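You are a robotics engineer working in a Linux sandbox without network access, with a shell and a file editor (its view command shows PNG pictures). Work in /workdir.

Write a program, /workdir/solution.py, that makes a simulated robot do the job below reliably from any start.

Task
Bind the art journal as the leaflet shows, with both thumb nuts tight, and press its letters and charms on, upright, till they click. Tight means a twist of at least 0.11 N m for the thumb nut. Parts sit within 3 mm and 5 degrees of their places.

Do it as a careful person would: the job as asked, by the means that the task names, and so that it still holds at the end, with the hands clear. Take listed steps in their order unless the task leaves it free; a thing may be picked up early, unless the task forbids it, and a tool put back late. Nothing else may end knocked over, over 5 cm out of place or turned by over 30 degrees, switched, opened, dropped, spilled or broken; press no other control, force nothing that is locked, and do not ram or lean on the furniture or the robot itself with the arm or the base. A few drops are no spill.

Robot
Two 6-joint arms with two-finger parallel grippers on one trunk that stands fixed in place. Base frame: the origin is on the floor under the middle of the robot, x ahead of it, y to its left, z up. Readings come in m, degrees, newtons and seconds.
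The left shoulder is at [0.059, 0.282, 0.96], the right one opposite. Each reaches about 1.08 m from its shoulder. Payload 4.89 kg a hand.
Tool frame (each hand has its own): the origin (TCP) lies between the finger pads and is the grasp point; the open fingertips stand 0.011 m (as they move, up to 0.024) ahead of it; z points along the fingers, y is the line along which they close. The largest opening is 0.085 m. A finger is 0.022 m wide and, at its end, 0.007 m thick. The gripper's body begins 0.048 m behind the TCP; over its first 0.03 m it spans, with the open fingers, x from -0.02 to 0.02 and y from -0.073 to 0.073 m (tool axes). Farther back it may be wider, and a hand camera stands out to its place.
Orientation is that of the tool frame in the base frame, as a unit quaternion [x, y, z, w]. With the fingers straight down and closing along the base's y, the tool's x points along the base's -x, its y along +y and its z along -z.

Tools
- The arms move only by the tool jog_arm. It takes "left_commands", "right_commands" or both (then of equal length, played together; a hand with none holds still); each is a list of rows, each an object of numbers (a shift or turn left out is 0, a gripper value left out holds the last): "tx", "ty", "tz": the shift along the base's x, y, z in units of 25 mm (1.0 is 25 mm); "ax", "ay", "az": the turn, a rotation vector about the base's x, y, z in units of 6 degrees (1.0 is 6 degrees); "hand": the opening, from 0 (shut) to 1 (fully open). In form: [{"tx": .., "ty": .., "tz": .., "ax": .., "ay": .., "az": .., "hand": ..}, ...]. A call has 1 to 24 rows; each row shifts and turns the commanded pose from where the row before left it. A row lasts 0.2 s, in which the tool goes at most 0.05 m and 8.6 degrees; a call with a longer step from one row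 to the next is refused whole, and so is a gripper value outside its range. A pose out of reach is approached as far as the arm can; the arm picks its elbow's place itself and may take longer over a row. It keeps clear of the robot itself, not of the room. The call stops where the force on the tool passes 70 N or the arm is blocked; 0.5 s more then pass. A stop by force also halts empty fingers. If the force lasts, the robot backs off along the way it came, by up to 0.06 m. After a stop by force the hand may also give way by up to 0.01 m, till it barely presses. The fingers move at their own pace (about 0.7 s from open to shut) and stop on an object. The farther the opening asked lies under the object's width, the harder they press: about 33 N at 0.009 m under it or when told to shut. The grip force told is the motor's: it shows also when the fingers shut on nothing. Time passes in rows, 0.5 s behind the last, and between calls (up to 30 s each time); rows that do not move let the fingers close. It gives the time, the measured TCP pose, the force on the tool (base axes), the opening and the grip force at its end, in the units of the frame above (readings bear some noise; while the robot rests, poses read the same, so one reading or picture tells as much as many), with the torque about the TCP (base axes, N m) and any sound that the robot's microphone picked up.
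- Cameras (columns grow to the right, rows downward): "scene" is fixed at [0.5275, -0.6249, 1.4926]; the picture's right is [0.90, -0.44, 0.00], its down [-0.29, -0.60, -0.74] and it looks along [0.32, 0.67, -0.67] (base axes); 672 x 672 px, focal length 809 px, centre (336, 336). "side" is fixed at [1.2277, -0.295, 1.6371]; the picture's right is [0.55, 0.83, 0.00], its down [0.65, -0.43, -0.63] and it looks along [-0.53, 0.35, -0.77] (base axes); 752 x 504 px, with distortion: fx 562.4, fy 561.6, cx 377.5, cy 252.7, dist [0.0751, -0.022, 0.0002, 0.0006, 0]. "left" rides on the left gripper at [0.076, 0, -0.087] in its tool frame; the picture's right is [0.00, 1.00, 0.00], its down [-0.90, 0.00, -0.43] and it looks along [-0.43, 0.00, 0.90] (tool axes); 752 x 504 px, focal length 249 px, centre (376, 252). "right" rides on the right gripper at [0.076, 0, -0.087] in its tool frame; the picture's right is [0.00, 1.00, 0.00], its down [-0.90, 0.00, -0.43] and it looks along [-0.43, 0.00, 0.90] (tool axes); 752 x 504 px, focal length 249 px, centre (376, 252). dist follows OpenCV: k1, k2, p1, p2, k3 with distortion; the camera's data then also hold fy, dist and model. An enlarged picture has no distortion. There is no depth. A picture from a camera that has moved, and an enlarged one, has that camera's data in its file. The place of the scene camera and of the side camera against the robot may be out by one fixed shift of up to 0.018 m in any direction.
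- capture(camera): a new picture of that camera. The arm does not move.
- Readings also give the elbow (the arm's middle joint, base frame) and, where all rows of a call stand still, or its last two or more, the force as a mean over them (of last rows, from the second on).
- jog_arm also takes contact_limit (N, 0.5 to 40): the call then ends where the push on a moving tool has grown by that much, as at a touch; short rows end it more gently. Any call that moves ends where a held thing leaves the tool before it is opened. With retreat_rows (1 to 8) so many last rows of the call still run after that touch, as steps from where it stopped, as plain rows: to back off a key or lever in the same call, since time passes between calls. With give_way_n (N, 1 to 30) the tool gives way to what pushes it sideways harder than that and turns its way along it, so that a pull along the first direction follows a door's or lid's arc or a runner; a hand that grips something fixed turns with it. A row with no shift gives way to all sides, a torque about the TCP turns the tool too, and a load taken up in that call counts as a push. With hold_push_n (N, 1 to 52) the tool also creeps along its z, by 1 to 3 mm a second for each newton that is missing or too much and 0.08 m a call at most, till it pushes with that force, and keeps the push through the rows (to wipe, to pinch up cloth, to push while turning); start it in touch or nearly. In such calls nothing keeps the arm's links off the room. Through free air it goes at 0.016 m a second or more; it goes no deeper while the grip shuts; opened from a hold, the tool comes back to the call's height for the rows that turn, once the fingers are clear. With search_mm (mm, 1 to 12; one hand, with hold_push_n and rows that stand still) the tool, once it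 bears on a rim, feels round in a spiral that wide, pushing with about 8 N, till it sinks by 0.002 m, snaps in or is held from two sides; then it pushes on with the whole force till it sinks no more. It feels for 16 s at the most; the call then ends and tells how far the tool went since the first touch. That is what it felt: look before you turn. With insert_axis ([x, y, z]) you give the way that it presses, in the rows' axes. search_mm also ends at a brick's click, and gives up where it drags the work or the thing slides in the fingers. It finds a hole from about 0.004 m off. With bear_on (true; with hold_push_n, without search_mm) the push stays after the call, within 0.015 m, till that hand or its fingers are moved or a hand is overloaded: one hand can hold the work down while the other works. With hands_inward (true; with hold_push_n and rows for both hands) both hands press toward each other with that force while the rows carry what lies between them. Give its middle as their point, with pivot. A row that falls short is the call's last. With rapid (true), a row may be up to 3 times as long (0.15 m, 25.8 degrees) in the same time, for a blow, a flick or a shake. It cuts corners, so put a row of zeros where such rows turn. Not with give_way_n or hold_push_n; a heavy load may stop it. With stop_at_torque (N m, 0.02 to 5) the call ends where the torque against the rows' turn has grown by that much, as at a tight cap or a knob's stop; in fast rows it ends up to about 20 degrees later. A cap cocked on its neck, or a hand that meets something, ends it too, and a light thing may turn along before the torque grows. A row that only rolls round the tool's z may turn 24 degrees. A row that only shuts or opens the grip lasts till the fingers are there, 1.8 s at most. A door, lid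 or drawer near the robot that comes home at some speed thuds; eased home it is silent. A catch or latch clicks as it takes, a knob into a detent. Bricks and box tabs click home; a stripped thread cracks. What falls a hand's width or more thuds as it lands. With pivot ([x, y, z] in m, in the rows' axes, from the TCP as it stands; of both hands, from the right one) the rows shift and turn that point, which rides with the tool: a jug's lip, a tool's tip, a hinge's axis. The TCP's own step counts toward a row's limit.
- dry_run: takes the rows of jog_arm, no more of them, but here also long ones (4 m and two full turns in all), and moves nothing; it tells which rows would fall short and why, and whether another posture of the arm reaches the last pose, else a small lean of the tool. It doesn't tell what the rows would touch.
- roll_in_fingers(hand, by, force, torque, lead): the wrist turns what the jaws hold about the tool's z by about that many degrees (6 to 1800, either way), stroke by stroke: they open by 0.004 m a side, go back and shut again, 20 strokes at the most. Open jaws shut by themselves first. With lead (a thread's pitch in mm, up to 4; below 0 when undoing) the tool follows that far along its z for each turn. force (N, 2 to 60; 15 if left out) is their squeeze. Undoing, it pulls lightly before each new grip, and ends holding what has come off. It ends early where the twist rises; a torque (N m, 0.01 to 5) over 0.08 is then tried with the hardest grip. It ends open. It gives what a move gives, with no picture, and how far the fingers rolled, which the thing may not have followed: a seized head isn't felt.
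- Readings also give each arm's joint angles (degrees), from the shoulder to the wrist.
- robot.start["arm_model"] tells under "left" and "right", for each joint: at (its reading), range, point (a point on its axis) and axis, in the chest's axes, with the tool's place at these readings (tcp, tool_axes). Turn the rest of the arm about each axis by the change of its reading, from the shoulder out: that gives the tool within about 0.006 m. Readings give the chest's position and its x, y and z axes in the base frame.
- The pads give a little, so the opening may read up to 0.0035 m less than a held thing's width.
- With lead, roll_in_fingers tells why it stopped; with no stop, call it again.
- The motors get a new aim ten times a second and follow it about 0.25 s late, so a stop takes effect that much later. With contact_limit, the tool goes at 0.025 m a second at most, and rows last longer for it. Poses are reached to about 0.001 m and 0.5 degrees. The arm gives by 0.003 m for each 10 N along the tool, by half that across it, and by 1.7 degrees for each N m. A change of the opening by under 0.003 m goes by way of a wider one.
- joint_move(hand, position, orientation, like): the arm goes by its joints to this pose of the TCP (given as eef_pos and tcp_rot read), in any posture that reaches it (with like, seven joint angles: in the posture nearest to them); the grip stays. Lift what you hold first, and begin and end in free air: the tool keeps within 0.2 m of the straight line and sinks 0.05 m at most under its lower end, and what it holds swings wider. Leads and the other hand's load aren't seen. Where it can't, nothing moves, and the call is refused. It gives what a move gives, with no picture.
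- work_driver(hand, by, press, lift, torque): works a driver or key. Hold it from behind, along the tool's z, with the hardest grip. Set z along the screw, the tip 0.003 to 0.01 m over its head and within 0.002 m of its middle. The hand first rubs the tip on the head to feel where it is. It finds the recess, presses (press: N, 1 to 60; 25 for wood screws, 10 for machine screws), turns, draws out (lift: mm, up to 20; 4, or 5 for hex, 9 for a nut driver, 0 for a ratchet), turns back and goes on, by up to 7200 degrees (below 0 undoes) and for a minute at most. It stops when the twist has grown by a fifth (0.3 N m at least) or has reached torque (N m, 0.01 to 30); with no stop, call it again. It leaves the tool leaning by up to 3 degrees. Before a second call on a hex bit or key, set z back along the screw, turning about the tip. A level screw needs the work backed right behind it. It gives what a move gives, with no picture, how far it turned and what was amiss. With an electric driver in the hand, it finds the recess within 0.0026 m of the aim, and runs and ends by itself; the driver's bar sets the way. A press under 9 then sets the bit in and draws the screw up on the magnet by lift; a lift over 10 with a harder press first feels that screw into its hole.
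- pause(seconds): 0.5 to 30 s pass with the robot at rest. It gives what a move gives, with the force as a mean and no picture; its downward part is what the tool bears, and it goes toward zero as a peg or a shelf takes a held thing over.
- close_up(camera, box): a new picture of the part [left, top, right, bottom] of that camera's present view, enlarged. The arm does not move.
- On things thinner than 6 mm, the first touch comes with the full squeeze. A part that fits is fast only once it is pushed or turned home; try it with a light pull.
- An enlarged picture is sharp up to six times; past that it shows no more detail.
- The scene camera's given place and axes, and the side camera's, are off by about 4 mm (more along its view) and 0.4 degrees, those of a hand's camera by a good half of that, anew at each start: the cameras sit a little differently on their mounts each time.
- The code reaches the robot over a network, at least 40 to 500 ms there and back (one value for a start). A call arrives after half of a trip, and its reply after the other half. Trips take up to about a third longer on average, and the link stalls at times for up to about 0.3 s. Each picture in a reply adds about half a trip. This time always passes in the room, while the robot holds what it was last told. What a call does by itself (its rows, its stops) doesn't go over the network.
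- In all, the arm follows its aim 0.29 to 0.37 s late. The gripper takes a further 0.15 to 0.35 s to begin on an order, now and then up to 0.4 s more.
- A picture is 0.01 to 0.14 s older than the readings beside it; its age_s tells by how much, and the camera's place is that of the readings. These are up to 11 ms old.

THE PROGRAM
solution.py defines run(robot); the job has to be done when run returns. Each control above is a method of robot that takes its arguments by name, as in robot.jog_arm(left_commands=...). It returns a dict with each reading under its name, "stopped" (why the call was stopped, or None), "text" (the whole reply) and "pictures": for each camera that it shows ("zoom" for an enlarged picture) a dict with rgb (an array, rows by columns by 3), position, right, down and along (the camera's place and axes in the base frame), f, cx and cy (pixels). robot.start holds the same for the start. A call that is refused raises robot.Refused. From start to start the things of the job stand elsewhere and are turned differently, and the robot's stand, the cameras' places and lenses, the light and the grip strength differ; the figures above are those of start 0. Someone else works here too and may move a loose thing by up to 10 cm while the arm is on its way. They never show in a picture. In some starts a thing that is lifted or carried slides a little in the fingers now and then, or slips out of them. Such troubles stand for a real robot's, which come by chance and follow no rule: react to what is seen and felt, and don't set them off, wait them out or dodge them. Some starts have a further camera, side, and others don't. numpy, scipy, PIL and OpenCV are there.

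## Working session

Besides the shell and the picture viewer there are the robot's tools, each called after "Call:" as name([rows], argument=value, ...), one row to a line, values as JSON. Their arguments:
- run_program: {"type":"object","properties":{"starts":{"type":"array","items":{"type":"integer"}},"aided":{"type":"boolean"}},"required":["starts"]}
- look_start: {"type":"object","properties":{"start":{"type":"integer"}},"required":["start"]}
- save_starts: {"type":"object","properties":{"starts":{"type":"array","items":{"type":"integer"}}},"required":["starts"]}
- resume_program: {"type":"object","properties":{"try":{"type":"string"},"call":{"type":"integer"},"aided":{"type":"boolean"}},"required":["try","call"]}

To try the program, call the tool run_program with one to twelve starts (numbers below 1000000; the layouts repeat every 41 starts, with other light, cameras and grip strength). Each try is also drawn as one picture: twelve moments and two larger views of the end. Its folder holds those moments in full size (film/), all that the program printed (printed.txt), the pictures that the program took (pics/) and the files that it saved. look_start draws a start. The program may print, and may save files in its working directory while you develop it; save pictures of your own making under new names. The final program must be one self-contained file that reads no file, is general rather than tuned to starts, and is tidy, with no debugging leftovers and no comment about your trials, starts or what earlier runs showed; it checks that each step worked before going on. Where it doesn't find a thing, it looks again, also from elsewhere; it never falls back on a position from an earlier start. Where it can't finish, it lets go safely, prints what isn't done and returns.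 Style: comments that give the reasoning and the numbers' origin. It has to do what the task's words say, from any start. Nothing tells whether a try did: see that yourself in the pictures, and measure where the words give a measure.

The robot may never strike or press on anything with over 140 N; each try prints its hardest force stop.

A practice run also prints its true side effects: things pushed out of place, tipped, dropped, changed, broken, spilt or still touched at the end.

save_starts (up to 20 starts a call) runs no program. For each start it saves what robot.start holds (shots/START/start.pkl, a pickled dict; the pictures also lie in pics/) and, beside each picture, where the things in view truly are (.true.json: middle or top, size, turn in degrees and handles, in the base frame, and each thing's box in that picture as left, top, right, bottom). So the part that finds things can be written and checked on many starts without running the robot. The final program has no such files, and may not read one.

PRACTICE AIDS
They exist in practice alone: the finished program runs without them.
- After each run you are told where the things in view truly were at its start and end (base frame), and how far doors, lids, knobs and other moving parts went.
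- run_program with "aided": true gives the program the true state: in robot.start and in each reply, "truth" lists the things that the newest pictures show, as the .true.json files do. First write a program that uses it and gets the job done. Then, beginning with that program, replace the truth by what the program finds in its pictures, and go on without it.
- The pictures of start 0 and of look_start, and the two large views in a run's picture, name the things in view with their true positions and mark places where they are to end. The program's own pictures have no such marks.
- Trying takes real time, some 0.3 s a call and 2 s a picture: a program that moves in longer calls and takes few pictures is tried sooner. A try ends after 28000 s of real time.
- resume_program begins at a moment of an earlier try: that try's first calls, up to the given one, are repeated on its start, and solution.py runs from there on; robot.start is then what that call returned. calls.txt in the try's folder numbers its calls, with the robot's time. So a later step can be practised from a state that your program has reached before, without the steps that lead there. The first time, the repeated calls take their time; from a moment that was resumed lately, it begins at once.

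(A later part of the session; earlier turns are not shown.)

```bash
cd /workdir; cut -c1-210 runs/018_start7/log.txt | awk 'NR<62'; echo ...; grep -n "===== screw" runs/018_start7/log.txt
```

```text
   66.2 stock views [7, 8, 9, 10, 11, 12, 13, 14] missing []
   66.2     letter D [-114.3  113.2    1.3] y169.9 t27.5 s0.67 m0.52 | err[-37.2 -36.8  -4. ] ty254 tt0
   66.2     letter D [-76.9 150.1   5. ] y-105.5 t0.0 s0.77 m0.54 | err[ 0.3  0.1 -0.3] ty254 tt0
   66.2     letter A [-27.9 160.1   5. ] y-0.1 t0.0 s0.74 m0.49 | err[ 0.2  0.1 -0.3] ty0 tt0
   66.2     heart charm [-109.8  -43.8    2.5] y-129.5 t43.7 s0.65 m0.57
   66.2     spine bar [  0.  106.   11.5] y0.1 t0.0 s0.72 m0.68 | err[ 0.1 -0.   0.2] ty0 tt0
   66.2     spacer strip [ 83.8 325.3  10. ] y90.0 t0.0 s0.65 m0.68 | err[ 0.1  0.2 -0.3] ty90 tt0
   66.2     spacer strip [ 85.5 326.7   6.8] y89.9 t22.0 s0.49 m0.43 | err[ 1.8  1.6 -3.5] ty90 tt0
   66.2     spacer strip [-84.  325.2  10. ] y90.0 t0.0 s0.72 m0.65 | err[ 0.3  0.3 -0.3] ty90 tt0
   66.2     spacer strip [ -0.1 325.2  10. ] y90.0 t0.0 s0.76 m0.64 | err[ 0.2  0.2 -0.3] ty90 tt0
   66.2     spacer strip [ 43.4 348.1   6.8] y94.2 t4.3 s0.82 m0.70 | err[ 0.6  0.  -1.6] ty-86 tt4
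   66.2     bear charm [ 73.4 215.2   5. ] y0.2 t0.0 s0.85 m0.56
   66.2     books charm [-95.2  46.3   5.7] y84.0 t0.0 s0.72 m0.45
   66.2     thumb nut [ 78.1 160.4   6. ] y28.3 t0.0 s0.72 m0.56 | err[ 0.2  0.3 -0.3] ty0 tt0
   66.2     thumb nut [-33.1 215.2   6. ] y99.3 t0.0 s0.75 m0.50 | err[ 0.1  0.2 -0.3] ty0 tt0
   66.2 bench [708.  -40.  788.7] -0.04 ['gre', 'fro', 'pin', 'pur', 'yel', 'blu'] [0.41, 0.74, 0.38, 0.42, 0.48, 0.55]
   66.2 ===== clear_the_way [] real 124
   66.2 ===== bind_sheet ['pink page'] real 124
   91.7 sheet 23 pink page [  -0.1 -250.7   54.2] y-0.5 t89.5 s0.46 m0.13 | err[-0.3 -3.7 -0.1] ty180 tt91
  107.0  load [24] moved 1.0 [ 0.2 -0.7 -0.1] [ 0.1  0.2 -0.1] pink page [ 0.3  1.4 89.6] y0.1 t0.4 s0.81 m0.36 | err[ 0.4  0.4 -2.7] ty0 tt0
  108.9  aligned [-0.  44.2 87. ] want [-0.  44.  87.5] yaw 0.1 tilt 0.1
  110.3 engaged [ 0.3  0.2 79.2]
  111.8 lowered True [ 0.6  0.9 58.1]
  115.3 sheet 25 pink page [-1.4  0.3 35.1] y-1.0 t0.2 s0.79 m0.28 | err[ 0.6  0.3 -2.2] ty-1 tt0
  115.3 ===== lay_strip ['spacer strip'] real 190
  115.3 pick spacer strip [ -0.1 325.2  10. ] y90.0 t0.0 s0.76 m0.64 | err[ 0.2  0.2 -0.3] ty90 tt0 -> l D c9 yaw-90 lean0 o28 in[ 0.   0.  21.2]
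  123.4  confirm 26 spacer strip [ -0.2 325.   10. ] y90.0 t0.2 s0.90 m0.50 | err[ 0.  -0.1 -0.3] ty90 tt0
  129.7 picked l p[ -0.8 324.7  55.8] F[0.7, -0.1, 0.0] T[0.0, 0.04, 0.03] w18.2/32.3
  134.0  load [27] moved 0.6 [-0.3  0.1 -0.3] [-0.  -0.2  0. ] spacer strip [ 1.2 44.3 92.3] y179.6 t0.3 s0.80 m0.54 | err[ 0.3  0.3 -0. ] ty180 tt0
  135.9  aligned [ 0.3 43.8 88.2] want [-0.  44.  88.5] yaw 0.2 tilt 0.3
  137.5 engaged [-0.3 44.5 77.3]
  139.6 lowered True [-0.2 44.3 45.9]
  139.6 load [28] moved 0.3 [ 0.1  0.1 -0.1] [-0.  -0.2  0.1] spacer strip [-0.3 44.4 46. ] y-179.9 t0.3 s0.60 m0.48 | err[-0.3  0.3 -0.3] ty180 tt0
  145.7 touch l p[ 0.2 44.  64.5] F[-0.2, 0.0, 0.5] T[-0.01, 0.0, -0.02] w0.0/25.2 short [-0.1 -0.1 -4.3]
  146.8 ===== bind_sheet ['yellow page'] real 241
  153.5 sheet 29 yellow page [   0.7 -340.2   53.5] y0.4 t89.7 s0.47 m0.14 | err[ 0.5 -3.2 -0.9] ty180 tt91
  169.6  load [30] moved 6.5 [ 3.  -0.4 -1.3] [ 0.   2.2 -0.2] yellow page [-1.8  3.5 90.7] y1.9 t0.4 s0.87 m0.39 | err[ 0.3  0.5 -2.6] ty2 tt0
  171.5  aligned [ 0.1 44.3 88.7] want [-0.  44.  87.5] yaw 0.2 tilt 0.5
  172.8 engaged [ 0.2  0.4 79.8]
  174.4 lowered True [ 0.5  1.3 59.5]
  177.5 sheet 31 yellow page [-1.9  0.3 41.9] y-0.9 t0.1 s0.86 m0.50 | err[ 0.1  0.3 -2.4] ty-1 tt0
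  177.5 ===== lay_strip ['spacer strip'] real 297
  177.5 pick spacer strip [-84.  325.2  10. ] y90.0 t0.0 s0.72 m0.65 | err[ 0.3  0.3 -0.3] ty90 tt0 -> l D c9 yaw-90 lean0 o28 in[ 0.   0.  21.2]
  185.5  confirm 32 spacer strip [-84.4 324.8  10. ] y90.0 t0.1 s0.92 m0.57 | err[-0.2 -0.2 -0.3] ty90 tt0
  192.2 picked l p[-84.4 325.9  55.9] F[0.3, 0.1, -1.7] T[0.0, -0.02, -0.01] w18.2/31.5
  196.6  load [33] moved 1.5 [ 1.3  0.2 -0. ] [-0.   0.4  0.1] spacer strip [-0.6 44.1 90.8] y-180.0 t0.3 s0.78 m0.55 | err[-0.5  0.1  0.5] ty180 tt1
  199.9  aligned [-0.4 44.1 88.8] want [-0.  44.  88.5] yaw 0.1 tilt 0.2
  201.4 engaged [-0.4 44.1 77.9]
  203.3 lowered True [-0.2 44.1 51.9]
  203.3 load [34] moved 0.7 [ 0.5  0.1 -0.2] [-0.  -0.2  0. ] spacer strip [-0.7 44.2 52.1] y180.0 t0.4 s0.62 m0.49 | err[-0.7  0.1  1.8] ty180 tt1
  209.9 touch l p[-0.4 43.9 70.7] F[-0.7, -0.3, 2.0] T[-0.01, 0.0, 0.0] w0.0/22.5 short [ 0.2  0.2 -4.5]
  211.0 ===== bind_sheet ['green page'] real 351
  217.8 sheet 35 green page [   0.4 -161.1   54.5] y-1.0 t89.8 s0.51 m0.15 | err[ 0.4 -4.1  0.1] ty180 tt91
  232.4  load [36] moved 1.1 [ 0.5 -0.7 -0.2] [ 0.1  0.1 -0. ] green page [-0.1  0.1 91.1] y-0.2 t0.2 s0.78 m0.30 | err[-0.1  0.  -2.3] ty0 tt0
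  234.3  aligned [-0.  44.4 87.7] want [-0.  44.  87.5] yaw -0.1 tilt 0.2
  235.7 engaged [-0.   0.7 79.4]
  237.0 lowered True [-0.6  0.4 64.4]
  240.1 sheet 37 green page [-1.6  0.1 48. ] y-0.9 t0.0 s0.83 m0.43 | err[ 0.4  0.1 -2.4] ty-1 tt0
  240.1 ===== lay_strip ['spacer strip'] real 413
  240.1 pick spacer strip [ 43.4 348.1   6.8] y94.2 t4.3 s0.82 m0.70 | err[ 0.6  0.  -1.6] ty-86 tt4 -> l D c12 yaw-86 lean0 o28 in[ 0.   0.  20.2]
  248.1  confirm 38 spacer strip [ 42.8 348.2   7. ] y94.3 t4.2 s0.92 m0.57 | err[ 0.1  0.1 -1.4] ty-86 tt4
...
140:  527.2 ===== screw_nut [array([-40,  44])] real 1063
165:  697.9 ===== screw_nut [array([40, 44])] real 1966
```

```bash
cd /workdir; awk '/===== screw/{f=1} /===== measure_cover/{f=0} f' runs/018_start7/log.txt | cut -c1-230; for s in 4 8; do awk '/===== screw/{f=1} /===== measure_cover/{f=0} f' runs/018_start$s/log.txt | grep -E "=====|push|touch|engaged|STOP|HEARD" | cut -c1-170; done
```

```text
  527.2 ===== screw_nut [array([-40,  44])] real 1063
  527.2 pick thumb nut [-33.1 215.6   6.4] y103.0 t3.0 s0.73 m0.57 | err[0.1 0.6 0. ] ty0 tt0 -> l D c2 yaw0 lean3 o27 in[ 0.   0.  20.3]
  529.8  confirm 71 thumb nut [-33.1 215.4   6.3] y103.2 t3.0 s0.41 m0.64 | err[0.1 0.4 0. ] ty0 tt0
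  537.5  MISHAP the jaws did not shut on the thumb nut as they should [-33.1 215.4   6.3] view 71 l p[-32.6 211.   71.7] F[0.8, 0.1, -0.2] T[-0.01, 0.02, 0.01] w26.6/0.1 r p[-227.2 -409.7  268.7] F[-0.9, 0.7, 0.4] T[0.02, -0.01, 0
  545.8 stock views [72, 73, 74] missing []
  545.8 pick thumb nut [-32.8 215.2   5.6] y103.6 t3.4 s0.76 m0.52 | err[ 0.4  0.2 -0.7] ty0 tt0 -> l D c5 yaw-30 lean3 o27 in[-0.   0.  20.3]
  551.3  confirm 75 thumb nut [-33.  215.1   5.5] y103.5 t3.2 s0.52 m0.64 | err[ 0.2  0.1 -0.8] ty0 tt0
  557.8 picked l p[-31.5 215.9  50.8] F[0.5, 0.2, 0.0] T[0.0, -0.02, 0.0] w17.3/31.7
  560.8  load [76] moved 1.2 [-1.1 -0.1 -0.2] [ 0.   0.7 -0. ] thumb nut [-39.6  43.1  95.6] y119.9 t0.4 s0.77 m0.49 | err[ 1.5 -0.9 -1.8] ty9 tt2
  562.6  aligned [-40.3  44.3  92.7] want [-40.   44.   92.5] yaw -0.0 tilt 0.4
  564.2  touch l p[-40.1  44.2 107.6] F[0.2, 0.6, 0.7] T[0.01, 0.0, 0.04] w17.3/31.6 short [-0.6  0.4 -2. ]
  565.4  load [77] moved 0.3 [ 0.1  0.  -0.1] [ 0.   0.5 -0. ] thumb nut [-39.8  43.9  95.5] y119.9 t0.7 s0.79 m0.51 | err[ 1.2 -0.1 -1.8] ty9 tt1
  567.4  aligned [-39.8  43.7  92.5] want [-40.   44.   92.5] yaw -0.0 tilt 0.2
  568.7 engaged [-39.4  43.8  85.2]
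  570.5 push 5 True l p[-40.2  43.6 105.2] F[0.4, -0.2, 2.2] T[0.04, 0.05, 0.0] w17.3/31.9 yaw -54
  572.0 strokes (0, np.float64(140.0), np.float64(-190.0))
  585.6 push 17 True l p[-39.8  44.2 100.3] F[0.1, 0.7, 3.1] T[0.01, 0.01, 0.04] w18.4/31.9 yaw -190
  603.3 push 17 True l p[-40.   44.1 102.8] F[-0.3, 0.1, 2.6] T[0.03, 0.01, -0.01] w18.3/31.6 yaw -190
  622.6 push 17 True l p[-40.   44.2 100.7] F[-0.6, -1.1, 3.2] T[0.03, 0.04, 0.01] w17.0/31.4 yaw -190
  640.9 push 17 True l p[-40.3  43.9 103.3] F[0.3, 0.0, 3.0] T[0.0, -0.01, -0.02] w18.2/32.0 yaw -190
  658.7 push 17 True l p[-40.3  44.3 101. ] F[-0.1, 0.4, 3.0] T[-0.02, 0.04, 0.03] w18.3/31.7 yaw -190
  677.8 push 17 True l p[-39.9  44.  100.6] F[0.5, -0.3, 2.4] T[-0.01, -0.01, 0.04] w17.3/32.0 yaw -190
  693.9 STOP stopped in row 10 (left hand): the torque grew by the amount asked; the commanded pose is now the measured one
  693.9 push 55 False l p[-39.7  44.1 103.3] F[-1.0, 0.0, 0.0] T[0.02, -0.01, -0.22] w17.3/31.5 yaw 93
  695.2 push 3 True l p[-39.7  44.1 103.2] F[-1.7, 0.9, 4.3] T[0.01, 0.05, -0.12] w17.3/31.4 yaw 93
  697.9 ===== screw_nut [array([40, 44])] real 1966
  697.9 pick thumb nut [ 78.  160.2   5.9] y30.3 t3.1 s0.68 m0.60 | err[ 0.2  0.1 -0.4] ty0 tt0 -> l D c4 yaw0 lean0 o27 in[ 0.  -0.  20.8]
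  701.9  confirm 78 thumb nut [ 78.  160.2   5.9] y30.2 t3.1 s0.50 m0.66 | err[ 0.1  0.1 -0.5] ty0 tt0
  708.3 picked l p[ 78.1 159.8  50.9] F[-0.7, -0.2, 0.2] T[-0.02, 0.0, 0.02] w18.3/31.9
  711.1  load [79] moved 0.7 [-0.7  0.1  0.1] [-0.   0.2 -0. ] thumb nut [40.5 43.7 95.5] y29.8 t0.1 s0.72 m0.58 | err[ 0.6 -0.3 -0.8] ty0 tt4
  713.0  aligned [39.5 43.9 92. ] want [40.  44.  92.5] yaw -0.1 tilt 0.1
  714.6  touch l p[ 37.9  44.  107.3] F[-1.0, 0.6, 0.8] T[0.04, -0.01, -0.01] w18.3/31.4 short [-0.3 -0.1 -1.7]
  714.6 engaged [39.8 44.  86.4]
  716.4 push 5 True l p[ 38.3  45.  107. ] F[-0.4, -2.0, 3.1] T[0.06, 0.02, 0.05] w18.3/31.6 yaw -40
  718.0 strokes (0, np.float64(150.0), np.float64(-190.0))
  733.2 push 17 True l p[ 40.7  44.5 100.9] F[-2.0, -2.4, 2.8] T[0.04, -0.02, 0.05] w18.1/31.6 yaw -190
  749.0 STOP stopped in row 4 (left hand): the torque grew by the amount asked; the commanded pose is now the measured one
  749.0 push 17 False l p[ 40.1  43.4 100.9] F[-0.4, 0.1, 0.5] T[-0.02, -0.03, -0.1] w18.3/32.4 yaw 94
  750.3 push 3 True l p[ 40.1  43.4 100.9] F[-0.9, -0.5, 4.3] T[0.04, 0.02, -0.11] w18.3/31.7 yaw 94
  753.4 ===== g [] real 2252
  759.1 cover front cover [-1.5 -0.  68.4] y-0.6 t0.2 s0.86 m0.43 | err[-0.5 -0.1 -2. ] ty-1 tt0
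  759.1 ===== press_ornament ['', 'letter D', -50, 10] real 2263
  759.1 pick letter D [-76.8 150.1   5.2] y-105.9 t2.7 s0.72 m0.49 | err[ 0.3  0.1 -0.1] ty254 tt0 -> l D c7 yaw-16 lean0 o32 in[ 0.   0.  21.5]
  762.2  confirm 82 letter D [-76.7 149.7   5. ] y-105.9 t2.1 s0.81 m0.57 | err[ 0.5 -0.2 -0.3] ty254 tt0
  768.6 picked l p[-76.5 150.5  52.2] F[0.8, -0.3, -0.4] T[0.0, -0.01, 0.0] w22.1/31.2
  773.7  load [83] moved 1.5 [-0.5  0.   0.5] [-0.1  4.5 -0. ] letter D [-51.2  11.6  84.7] y-0.9 t4.5 s0.95 m0.34 | err[-0.1  0.6 -0.6] ty-1 tt3
  775.7  aligned [-51.5  10.2  81. ] want [-51.4  10.5  82.2] yaw 0.2 tilt 0.5
  777.0  HEARD snap
  777.0 engaged [-51.4  10.6  74.2]
  779.9 ===== press_ornament ['', 'letter A', -50, -12] real 2312
  779.9 pick letter A [-27.9 160.1   5. ] y0.6 t1.5 s0.75 m0.51 | err[ 0.3  0.1 -0.4] ty0 tt0 -> l D c14 yaw-89 lean0 o32 in[ 0.   0.  21.1]
  788.3  confirm 84 letter A [-28.  159.6   4.7] y0.4 t1.4 s0.85 m0.54 | err[ 0.2 -0.4 -0.6] ty0 tt0
  794.6 picked l p[-28.2 158.8  51. ] F[0.2, 0.9, -0.4] T[-0.01, -0.03, 0.02] w22.0/31.7
  797.8  load [85] moved 0.5 [-0.4 -0.  -0.1] [-0.1  0.   0.1] letter A [-51.5 -12.2  85.4] y-0.8 t0.4 s0.91 m0.45 | err[ 0.5 -0.2 -0.9] ty-1 tt1
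  799.8  aligned [-52.3 -11.4  82.6] want [-51.6 -11.5  82.2] yaw -0.1 tilt 0.2
  801.1 engaged [-51.6 -12.   75.4]
  803.0 HEARD snap
  803.0 push 6 True l p[-52.  -11.8  96. ] F[1.1, -2.2, 9.7] T[0.02, 0.06, 0.0] w22.0/31.9 yaw -91
  806.1 ===== press_ornament ['', 'letter D', -50, -34] real 2383
  806.1 pick letter D [-114.5  113.2    0.7] y171.2 t30.9 s0.64 m0.48 | err[-63.4 103.3 -74.6] ty0 tt0 -> l D c28 yaw81 lean31 o32 in[ 0.   0.  22.2]
  813.5  confirm 86 letter D [-114.4  113.6    0.7] y173.0 t30.7 s0.77 m0.47 | err[-63.3 102.7 -74.6] ty-1 tt0
  819.8 picked l p[-125.6  114.8   45.1] F[0.2, 0.2, 0.1] T[0.01, 0.01, 0.01] w22.7/32.0
  827.8  load [87] moved 3.1 [-0.9 -0.3  1.4] [-2.7  6.   2. ] letter D [-51.2 -35.5  82.7] y-3.1 t6.7 s0.66 m0.53 | err[ -0.1 -24.5   7.4] ty-1 tt0
  831.1  load [88, 89] moved 2.1 [ 0.7  0.2 -1.5] [-1.1 -1.3 -0.1] letter D [-50.9 -34.5  84.3] y-3.0 t6.2 s0.63 m0.55 | err[  0.1 -23.5   9. ] ty-1 tt0
  835.0  aligned [-51.7 -33.1  82.3] want [-51.9 -33.5  82.2] yaw -0.1 tilt 0.2
  836.5  HEARD snap
  836.5  touch l p[-50.1 -31.   98.7] F[-0.3, -0.2, 0.6] T[0.07, 0.05, -0.07] w22.5/32.0 short [-0.1  0.4 -2.3]
  836.5 engaged [-51.7 -33.5  76.6]
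  839.1 ===== press_ornament ['', 'books charm', 54, -31] real 2459
  839.1 pick books charm [-95.7  46.8   5.9] y83.9 t1.7 s0.63 m0.44 -> l D c5 yaw-6 lean0 o30 in[ 0.   0.  21.3]
  845.8  confirm 90 books charm [-95.2  46.    5.6] y83.8 t1.6 s0.84 m0.49
  852.4 picked l p[-95.1  46.2  52.3] F[0.3, 0.4, 0.7] T[-0.02, 0.0, 0.0] w20.0/31.4
  857.5  load [91] moved 1.0 [-0.6  0.1  0.5] [ 0.   1.2 -0.1] books charm [ 52.5 -32.6  85.1] y-0.5 t1.1 s0.81 m0.41
  859.4  aligned [ 52.7 -31.9  82.1] want [ 52.1 -31.6  82.5] yaw 0.2 tilt 0.3
  860.8  HEARD snap
  860.8 engaged [ 52.6 -31.3  75.2]
  863.9 ===== press_ornament ['', 'heart charm', 54, 8] real 2515
  863.9 pick heart charm [-109.8  -43.8    2.5] y-129.5 t43.7 s0.65 m0.57 -> l D c28 yaw-2 lean40 o32 in[ 0.   0.  21.7]
  869.4  confirm 92 heart charm [-111.   -43.8    2.6] y-129.7 t42.9 s0.71 m0.61
  875.7 picked l p[-124.4  -43.5   44.7] F[0.1, 0.4, -0.1] T[-0.02, -0.01, 0.02] w21.6/31.7
  881.8  load [93] moved 0.6 [-0.4  0.1 -0.3] [-0.   0.5  0. ] heart charm [53.2  8.  86.5] y-0.7 t0.5 s0.71 m0.45
  886.4  aligned [51.9  7.1 82.5] want [52.6  7.4 82.6] yaw -0.0 tilt 0.2
  887.8  HEARD snap
  887.8 engaged [52.5  7.4 75.8]
  890.6 ===== press_ornament ['', 'bear charm', 4, -12] real 2571
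  890.6 pick bear charm [ 73.  215.1   5.3] y-0.1 t0.7 s0.87 m0.49 -> l D c3 yaw-0 lean0 o50 in[ 0.   0.  19.4]
  896.2  confirm 94 bear charm [ 73.5 215.4   4.4] y0.3 t1.0 s0.67 m0.52
  903.2 picked l p[ 72.9 215.7  47.6] F[0.2, -0.9, -0.1] T[0.0, 0.01, 0.0] w39.7/31.0
  906.9  load [95] moved 0.7 [-0.6  0.3  0.1] [ 0.1 -0.2  0. ] bear charm [  3.1 -12.6  85.7] y-0.6 t0.4 s0.65 m0.49
  911.5  aligned [  1.5 -12.3  82.6] want [  2.4 -12.1  82.4] yaw 0.0 tilt 0.4
  912.8 engaged [  2.1 -12.3  75.4]
  914.7 HEARD snap
  914.7 push 6 True l p[  0.8 -12.5  93.2] F[0.0, 2.8, 9.4] T[-0.21, 0.0, -0.02] w39.7/31.8 yaw -1
  921.8 END real 2645 cpu 87
  459.8 ===== screw_nut [array([-40,  44])] real 893
  480.3  touch l p[-41.5  43.  106.7] F[0.1, 0.2, 1.0] T[-0.04, -0.02, -0.03] w17.2/40.1 short [-0.3 -0.3 -2.2]
  480.3 engaged [-40.2  43.8  86.3]
  482.1 push 5 True l p[-41.4  43.9 106.6] F[0.6, -2.0, 3.3] T[-0.02, -0.01, -0.01] w17.2/40.0 yaw -18
  492.6 STOP stopped in row 5 (left hand): the torque grew by the amount asked; the commanded pose is now the measured one
  492.6 push 17 False l p[-39.8  44.4 101.8] F[0.0, 1.6, -1.2] T[-0.21, -0.07, -0.1] w17.2/39.5 yaw 95
  494.0 push 3 True l p[-39.8  44.4 101.7] F[-2.2, 1.2, 4.5] T[-0.17, -0.04, -0.11] w17.2/39.7 yaw 95
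  498.0 ===== screw_nut [array([40, 44])] real 1014
  519.6 engaged [40.6 44.3 85.5]
  521.4 push 5 True l p[ 39.6  44.6 107.2] F[-0.4, 1.5, 5.5] T[0.08, 0.05, 0.01] w18.3/39.4 yaw -55
  536.6 push 17 True l p[ 40.3  44.1 100.9] F[3.6, -0.8, 2.2] T[-0.08, 0.0, 0.06] w17.2/39.6 yaw -180
  554.5 push 17 True l p[ 40.   44.  102.8] F[-0.2, 0.2, 4.2] T[0.0, 0.01, 0.02] w18.5/40.1 yaw -180
  572.5 push 17 True l p[ 39.4  43.8 100.7] F[-0.8, 0.5, 3.8] T[-0.01, 0.0, 0.03] w18.4/39.5 yaw -180
  590.7 push 17 True l p[ 39.5  43.8 103.6] F[0.0, 0.2, 0.7] T[0.01, 0.0, 0.02] w17.1/39.4 yaw -180
  608.5 push 17 True l p[ 39.6  43.8 102.2] F[0.2, 0.1, 2.2] T[0.0, 0.05, 0.03] w18.4/39.8 yaw -180
  627.7 push 17 True l p[ 40.3  43.7 100.5] F[0.6, 0.0, 3.3] T[-0.19, 0.03, 0.04] w18.7/39.9 yaw -181
  648.3 STOP stopped in row 22 (left hand): the torque grew by the amount asked; the commanded pose is now the measured one
  648.3 push 55 False l p[ 40.1  43.7 104.4] F[0.2, -0.1, -0.3] T[0.02, 0.02, -0.11] w17.0/39.6 yaw 24
  649.7 push 3 True l p[ 40.1  43.7 104.4] F[-1.1, -0.2, 4.1] T[0.02, 0.06, -0.03] w17.0/39.8 yaw 25
  652.8 ===== g [] real 1700
  657.1 ===== press_ornament ['', 'letter D', -50, 10] real 1709
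  674.0  HEARD snap
  674.0  touch l p[-51.5  10.1  96.3] F[0.7, 0.0, 0.2] T[-0.07, 0.05, 0.0] w22.0/39.7 short [ 0.1  0.6 -3.1]
  674.0 engaged [-51.1  10.4  75.5]
  677.0 ===== press_ornament ['', 'letter A', -50, -12] real 1761
  578.1 ===== screw_nut [array([-40,  44])] real 1091
  604.1  touch l p[-43.3  43.6 110.1] F[-0.6, -1.0, 0.9] T[-0.01, -0.01, 0.0] w17.2/22.2 short [ 0.2  0.2 -2.7]
  612.6  touch l p[-41.9  43.6 107.7] F[1.5, -0.3, -5.2] T[0.1, -0.01, -0.03] w17.2/23.6 short [-0.4 -0.3 -1. ]
  612.6 engaged [-39.1  43.5  85.7]
  614.6 push 5 True l p[-41.4  44.8 107.3] F[0.3, 1.4, 1.8] T[0.03, -0.01, 0.06] w17.2/22.7 yaw -41
  630.9 push 17 True l p[-42.1  44.  100.3] F[-1.1, 2.0, 2.7] T[-0.03, 0.02, 0.01] w17.2/22.7 yaw -180
  650.0 push 17 True l p[-42.2  43.5 102.8] F[1.6, 2.1, 2.4] T[0.01, -0.01, 0.02] w18.3/22.5 yaw -181
  668.7 push 17 True l p[-41.5  43.2 100.7] F[1.4, 3.8, 2.5] T[-0.04, 0.02, 0.03] w18.4/22.6 yaw -180
  688.5 push 17 True l p[-41.6  43.3 100.5] F[-1.1, 3.8, 3.8] T[-0.02, -0.04, 0.07] w17.3/23.4 yaw -180
  708.1 push 17 True l p[-40.9  43.4 100.8] F[3.7, 2.0, 2.6] T[-0.02, 0.03, 0.03] w17.2/23.0 yaw -180
  724.9 STOP stopped in row 5 (left hand): the torque grew by the amount asked; the commanded pose is now the measured one
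  724.9 push 17 False l p[-40.3  44.1 100.8] F[0.2, 0.4, 1.7] T[0.05, -0.12, 0.0] w18.4/22.8 yaw 93
  726.5 push 3 True l p[-40.3  44.1 100.7] F[-0.2, 0.4, 4.2] T[0.03, -0.04, -0.07] w18.4/22.9 yaw 94
  729.9 ===== screw_nut [array([40, 44])] real 1858
  752.3  touch l p[ 36.7  44.3 109.7] F[1.0, -0.4, 0.9] T[-0.01, 0.0, 0.01] w18.2/22.9 short [ 0.5 -0.6 -3.4]
  757.9  touch l p[ 37.3  43.4 106.9] F[-0.9, -0.8, -3.5] T[0.04, 0.0, 0.0] w17.3/23.2 short [-0.1  0.2 -0.7]
  757.9 engaged [39.8 43.9 85.3]
  759.8 push 5 True l p[ 37.6  45.6 106.2] F[-1.3, -0.6, 2.6] T[-0.01, 0.01, 0.05] w17.3/22.6 yaw -33
  775.0 push 17 True l p[ 39.8  44.5 102.1] F[-0.7, -3.9, 2.2] T[0.01, 0.03, 0.0] w17.2/22.6 yaw -180
  794.2 push 17 True l p[ 40.1  44.2 101.3] F[2.4, -2.8, 2.6] T[0.0, -0.02, 0.03] w18.6/22.7 yaw -180
  813.1 STOP stopped in row 12 (left hand): the torque grew by the amount asked; the commanded pose is now the measured one
  813.1 push 17 False l p[ 40.1  42.8 100.3] F[0.0, 0.1, 1.6] T[-0.05, 0.02, -0.12] w18.2/22.5 yaw -72
  814.6 push 3 True l p[ 40.2  42.8 100.3] F[-1.3, 0.3, 5.0] T[-0.02, 0.08, -0.08] w18.2/22.6 yaw -72
  818.1 ===== g [] real 2298
  824.1 ===== press_ornament ['', 'letter D', -50, 10] real 2308
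  846.2  HEARD snap
  846.2 engaged [-50.3   8.8  75.3]
  849.9 ===== press_ornament ['', 'letter A', -50, -12] real 2397
  873.9  HEARD snap
  873.9 engaged [-50.8 -12.9  74.2]
  877.4 ===== press_ornament ['', 'letter D', -50, -34] real 2466
  900.8  touch l p[-50.4 -30.3 103. ] F[1.0, 0.3, 0.1] T[0.01, -0.03, 0.01] w21.9/22.7 short [ 0.1 -0.1 -6.5]
  909.0  touch l p[-50.  -29.4 102.9] F[-0.2, 0.5, 1.3] T[0.02, 0.01, -0.02] w21.9/22.8 short [ 0.   0.3 -6.6]
  919.7  touch l p[-50.9 -30.1 104. ] F[0.3, -0.4, 0.7] T[-0.01, -0.03, -0.01] w21.9/22.7 short [-0.1 -0.1 -7.5]
  925.5  touch l p[-50.3 -31.1 103.2] F[0.8, 0.9, 1.5] T[0.05, -0.01, 0.02] w21.9/23.3 short [ 0.3  0.1 -7. ]
  930.0  touch l p[-51.5 -30.1 102.7] F[0.9, 0.9, 2.6] T[0.05, -0.03, 0.03] w21.9/22.9 short [-0.6  0.  -6.1]
  934.2  touch l p[-50.9 -29.7 102.9] F[1.1, -0.3, 1.5] T[0.02, 0.01, 0.04] w21.9/22.4 short [ 0.4  0.1 -6.6]
  938.7  touch l p[-50.3 -31.7 100.3] F[-0.1, 0.1, 2.5] T[-0.03, 0.0, -0.01] w21.9/22.8 short [-0.3  0.  -5.2]
  949.5  touch l p[-50.7 -30.4 100.6] F[0.3, -0.5, 1.2] T[-0.06, -0.04, 0.01] w21.9/22.8 short [-0.8 -0.3 -4.8]
  954.1  touch l p[-49.7 -30.  100.8] F[0.0, 0.3, 2.1] T[0.02, 0.01, 0.01] w21.9/22.6 short [ 0.2  0.2 -4.9]
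  958.7  touch l p[-51.1 -31.2 100.5] F[-0.5, 0.0, 1.9] T[0.0, 0.0, 0.0] w21.9/22.6 short [-0.2  0.4 -4.6]
  963.2  touch l p[-49.1 -31.  100.7] F[0.3, 0.2, 1.3] T[-0.01, -0.04, -0.02] w21.9/23.3 short [-0.4  0.  -4.9]
  967.4  touch l p[-51.3 -29.6 103.2] F[-0.3, -0.2, 0.4] T[-0.02, 0.02, 0.0] w21.9/22.7 short [ 0.  -0.2 -6.7]
  971.9  touch l p[-47.6 -30.9 100.7] F[0.5, 0.3, 1.1] T[-0.02, -0.05, 0.01] w21.9/23.2 short [-0.8  0.7 -5.5]
  976.4  touch l p[-52.3 -30.8 100.5] F[0.1, -0.4, 1.4] T[0.02, -0.04, -0.03] w21.9/22.8 short [-0.1  0.6 -3.6]
  985.2  touch l p[-35.3 160.3  27.1] F[0.0, -0.3, 1.4] T[0.04, 0.05, -0.02] w21.9/23.3 short [ 0.4 -0.3 -3.4]
 1035.0  touch l p[-50.6 -35.8  99. ] F[1.5, 0.7, 2.3] T[-0.01, 0.02, -0.03] w21.9/22.8 short [-0.6  0.  -4. ]
 1040.4 engaged [-50.6 -34.6  75.1]
 1042.5 HEARD snap
 1042.5 push 6 True l p[-50.4 -34.7  95.1] F[-0.1, 0.4, 10.4] T[0.07, 0.01, 0.02] w21.9/22.3 yaw -90
 1046.9 ===== press_ornament ['', 'books charm', 54, -31] real 3100
 1073.5 engaged [ 54.1 -32.4  75.3]
 1075.7 HEARD snap
 1075.7 push 6 True l p[ 50.3 -32.8  93.8] F[-1.6, -0.6, 8.8] T[-0.01, 0.02, 0.01] w26.1/23.0 yaw 1
 1079.7 ===== press_ornament ['', 'heart charm', 54, 8] real 3191
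 1109.8  touch l p[51.7  7.3 97.1] F[-0.4, -0.1, 2.7] T[0.0, -0.01, 0.02] w22.0/23.0 short [-0.2  0.4 -4.7]
 1115.4  touch l p[51.8  7.1 97. ] F[-0.9, 0.3, 2.3] T[-0.01, 0.04, 0.02] w22.0/22.4 short [-0.2  0.3 -3.8]
 1123.0  HEARD snap
 1123.0  touch l p[51.3  7.8 96.7] F[1.1, -0.8, 0.7] T[-0.12, 0.04, 0.0] w22.0/22.6 short [-0.1  0.5 -4.9]
 1123.0 engaged [53.4  6.7 78.9]
 1126.4 ===== press_ornament ['', 'bear charm', 4, -12] real 3356
 1154.9  touch l p[  4.3 -13.8  98.2] F[-0.1, 0.9, 0.5] T[0.01, 0.04, -0.01] w40.0/22.7 short [-0.6  0.2 -3.9]
 1162.0  touch l p[  3.9 -12.8  98.1] F[0.1, -0.2, 0.4] T[-0.01, 0.04, 0.04] w40.0/22.5 short [-0.6 -0.2 -3.3]
 1171.8  touch l p[  4.  -14.2  98.1] F[-0.3, -0.2, 1.5] T[0.0, -0.01, -0.01] w40.0/22.5 short [ 0.3  0.3 -4.5]
 1176.3  touch l p[  4.8 -13.6  98.1] F[0.2, 0.4, 0.9] T[-0.01, 0.01, 0.01] w40.0/22.5 short [ 0.1 -0.1 -4.3]
 1180.8  touch l p[  3.2 -13.9  97.9] F[-0.1, -0.3, 0.8] T[-0.02, -0.02, -0.03] w40.0/23.0 short [-0.2 -0.1 -4.5]
 1186.9  touch l p[  4.4 -12.   98.1] F[-0.5, -0.5, 2.0] T[0.01, 0.02, 0.04] w40.0/22.6 short [-0.1  0.1 -4.1]
 1194.5  touch l p[  3.4 -14.1  98. ] F[-0.6, -0.4, 1.6] T[0.0, 0.05, -0.01] w40.0/22.7 short [ 0.   0.1 -4.2]
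 1202.3  touch l p[  3.4 -14.1  98. ] F[0.1, -0.3, 1.8] T[0.01, -0.01, 0.01] w40.0/22.6 short [-0.1  0.3 -4.1]
 1209.9  touch l p[  4.4 -13.4  98.1] F[0.8, -0.2, 1.2] T[0.01, 0.0, -0.01] w40.0/22.4 short [ 0.   0.1 -4.3]
 1214.4  touch l p[  2.9 -14.7  98.1] F[-0.2, 0.8, 0.9] T[0.03, 0.0, 0.0] w40.0/22.5 short [-0.1  0.2 -3. ]
 1218.9  touch l p[  5.  -14.3  98.2] F[0.0, -0.4, 1.6] T[0.01, 0.03, 0.04] w40.0/22.9 short [-0.1  0.  -4.7]
 1223.4  HEARD snap
 1223.4 engaged [  2.9 -11.3  74.5]
```

View /workdir/runs/018_start7/film.png

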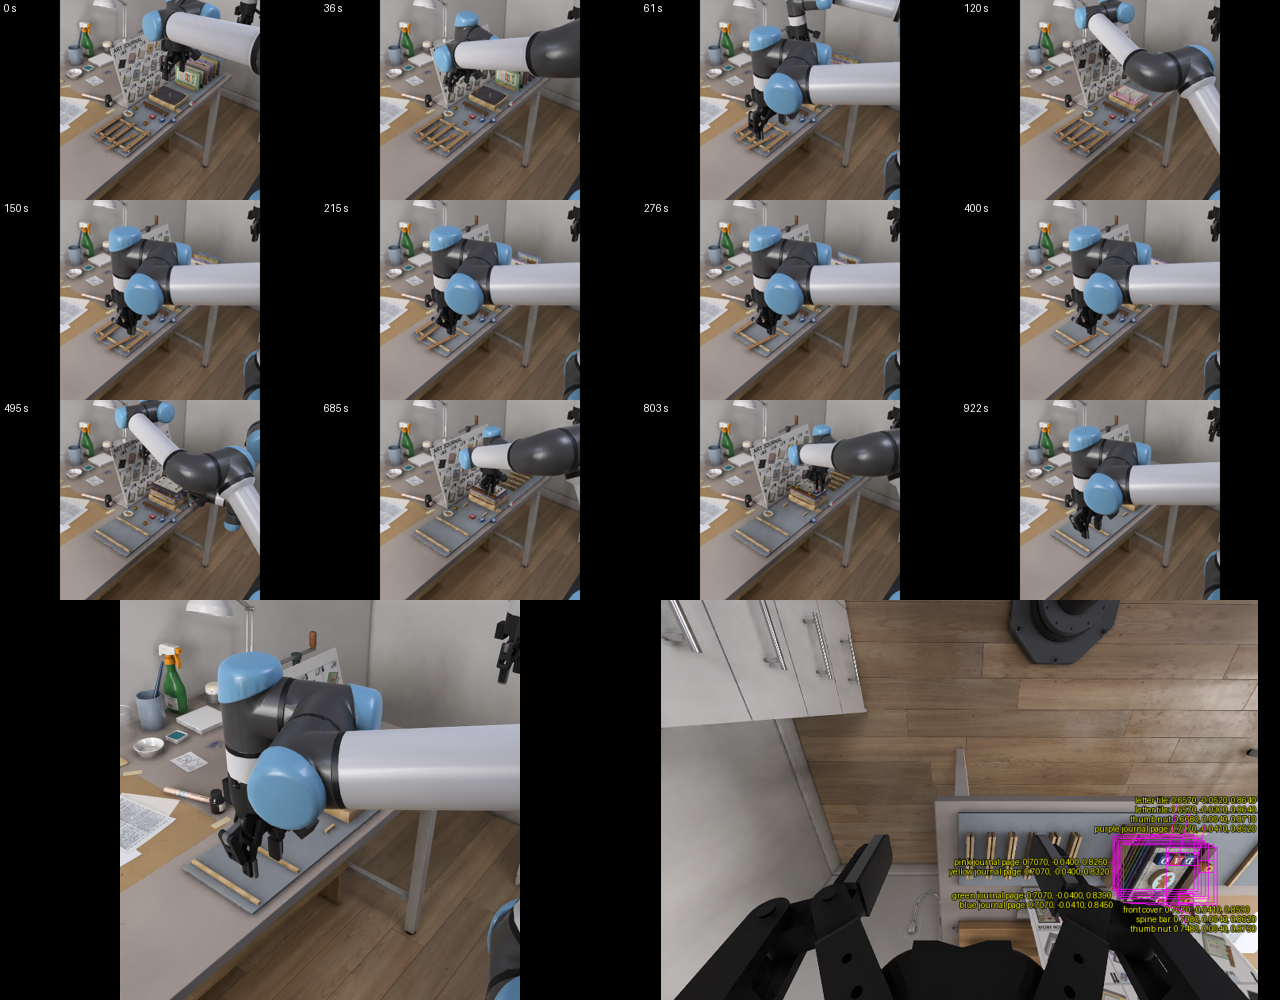

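```bash
cd /workdir && ls && wc -l src/*.py && ls runs | tail -30
```

```text
__pycache__
bench4.pkl
exp
geo.pkl
pics
runs
shots
sol.py
solution.py
src
start0
tools
view
xlib.py
   183 src/10_core.py
   193 src/20_arm.py
    88 src/30_calib.py
   234 src/35_shapes.py
   128 src/40_bench.py
   156 src/45_kinds.py
   271 src/48_finder.py
    85 src/50_motion.py
   135 src/55_survey.py
   158 src/60_grasping.py
   186 src/65_handling.py
   274 src/70_fitting.py
    69 src/80_job.py
  2160 total
007_start4
008_start4
009_start4
010_start4
011_start4
012_start4
013_start0
013_start18
013_start21
013_start22
014_start0
014_start1
014_start10
014_start11
014_start2
014_start3
014_start4
014_start5
014_start6
014_start7
014_start8
014_start9
015_start4
016_start4
016_start45
017_start4
018_start19
018_start4
018_start7
018_start8
```

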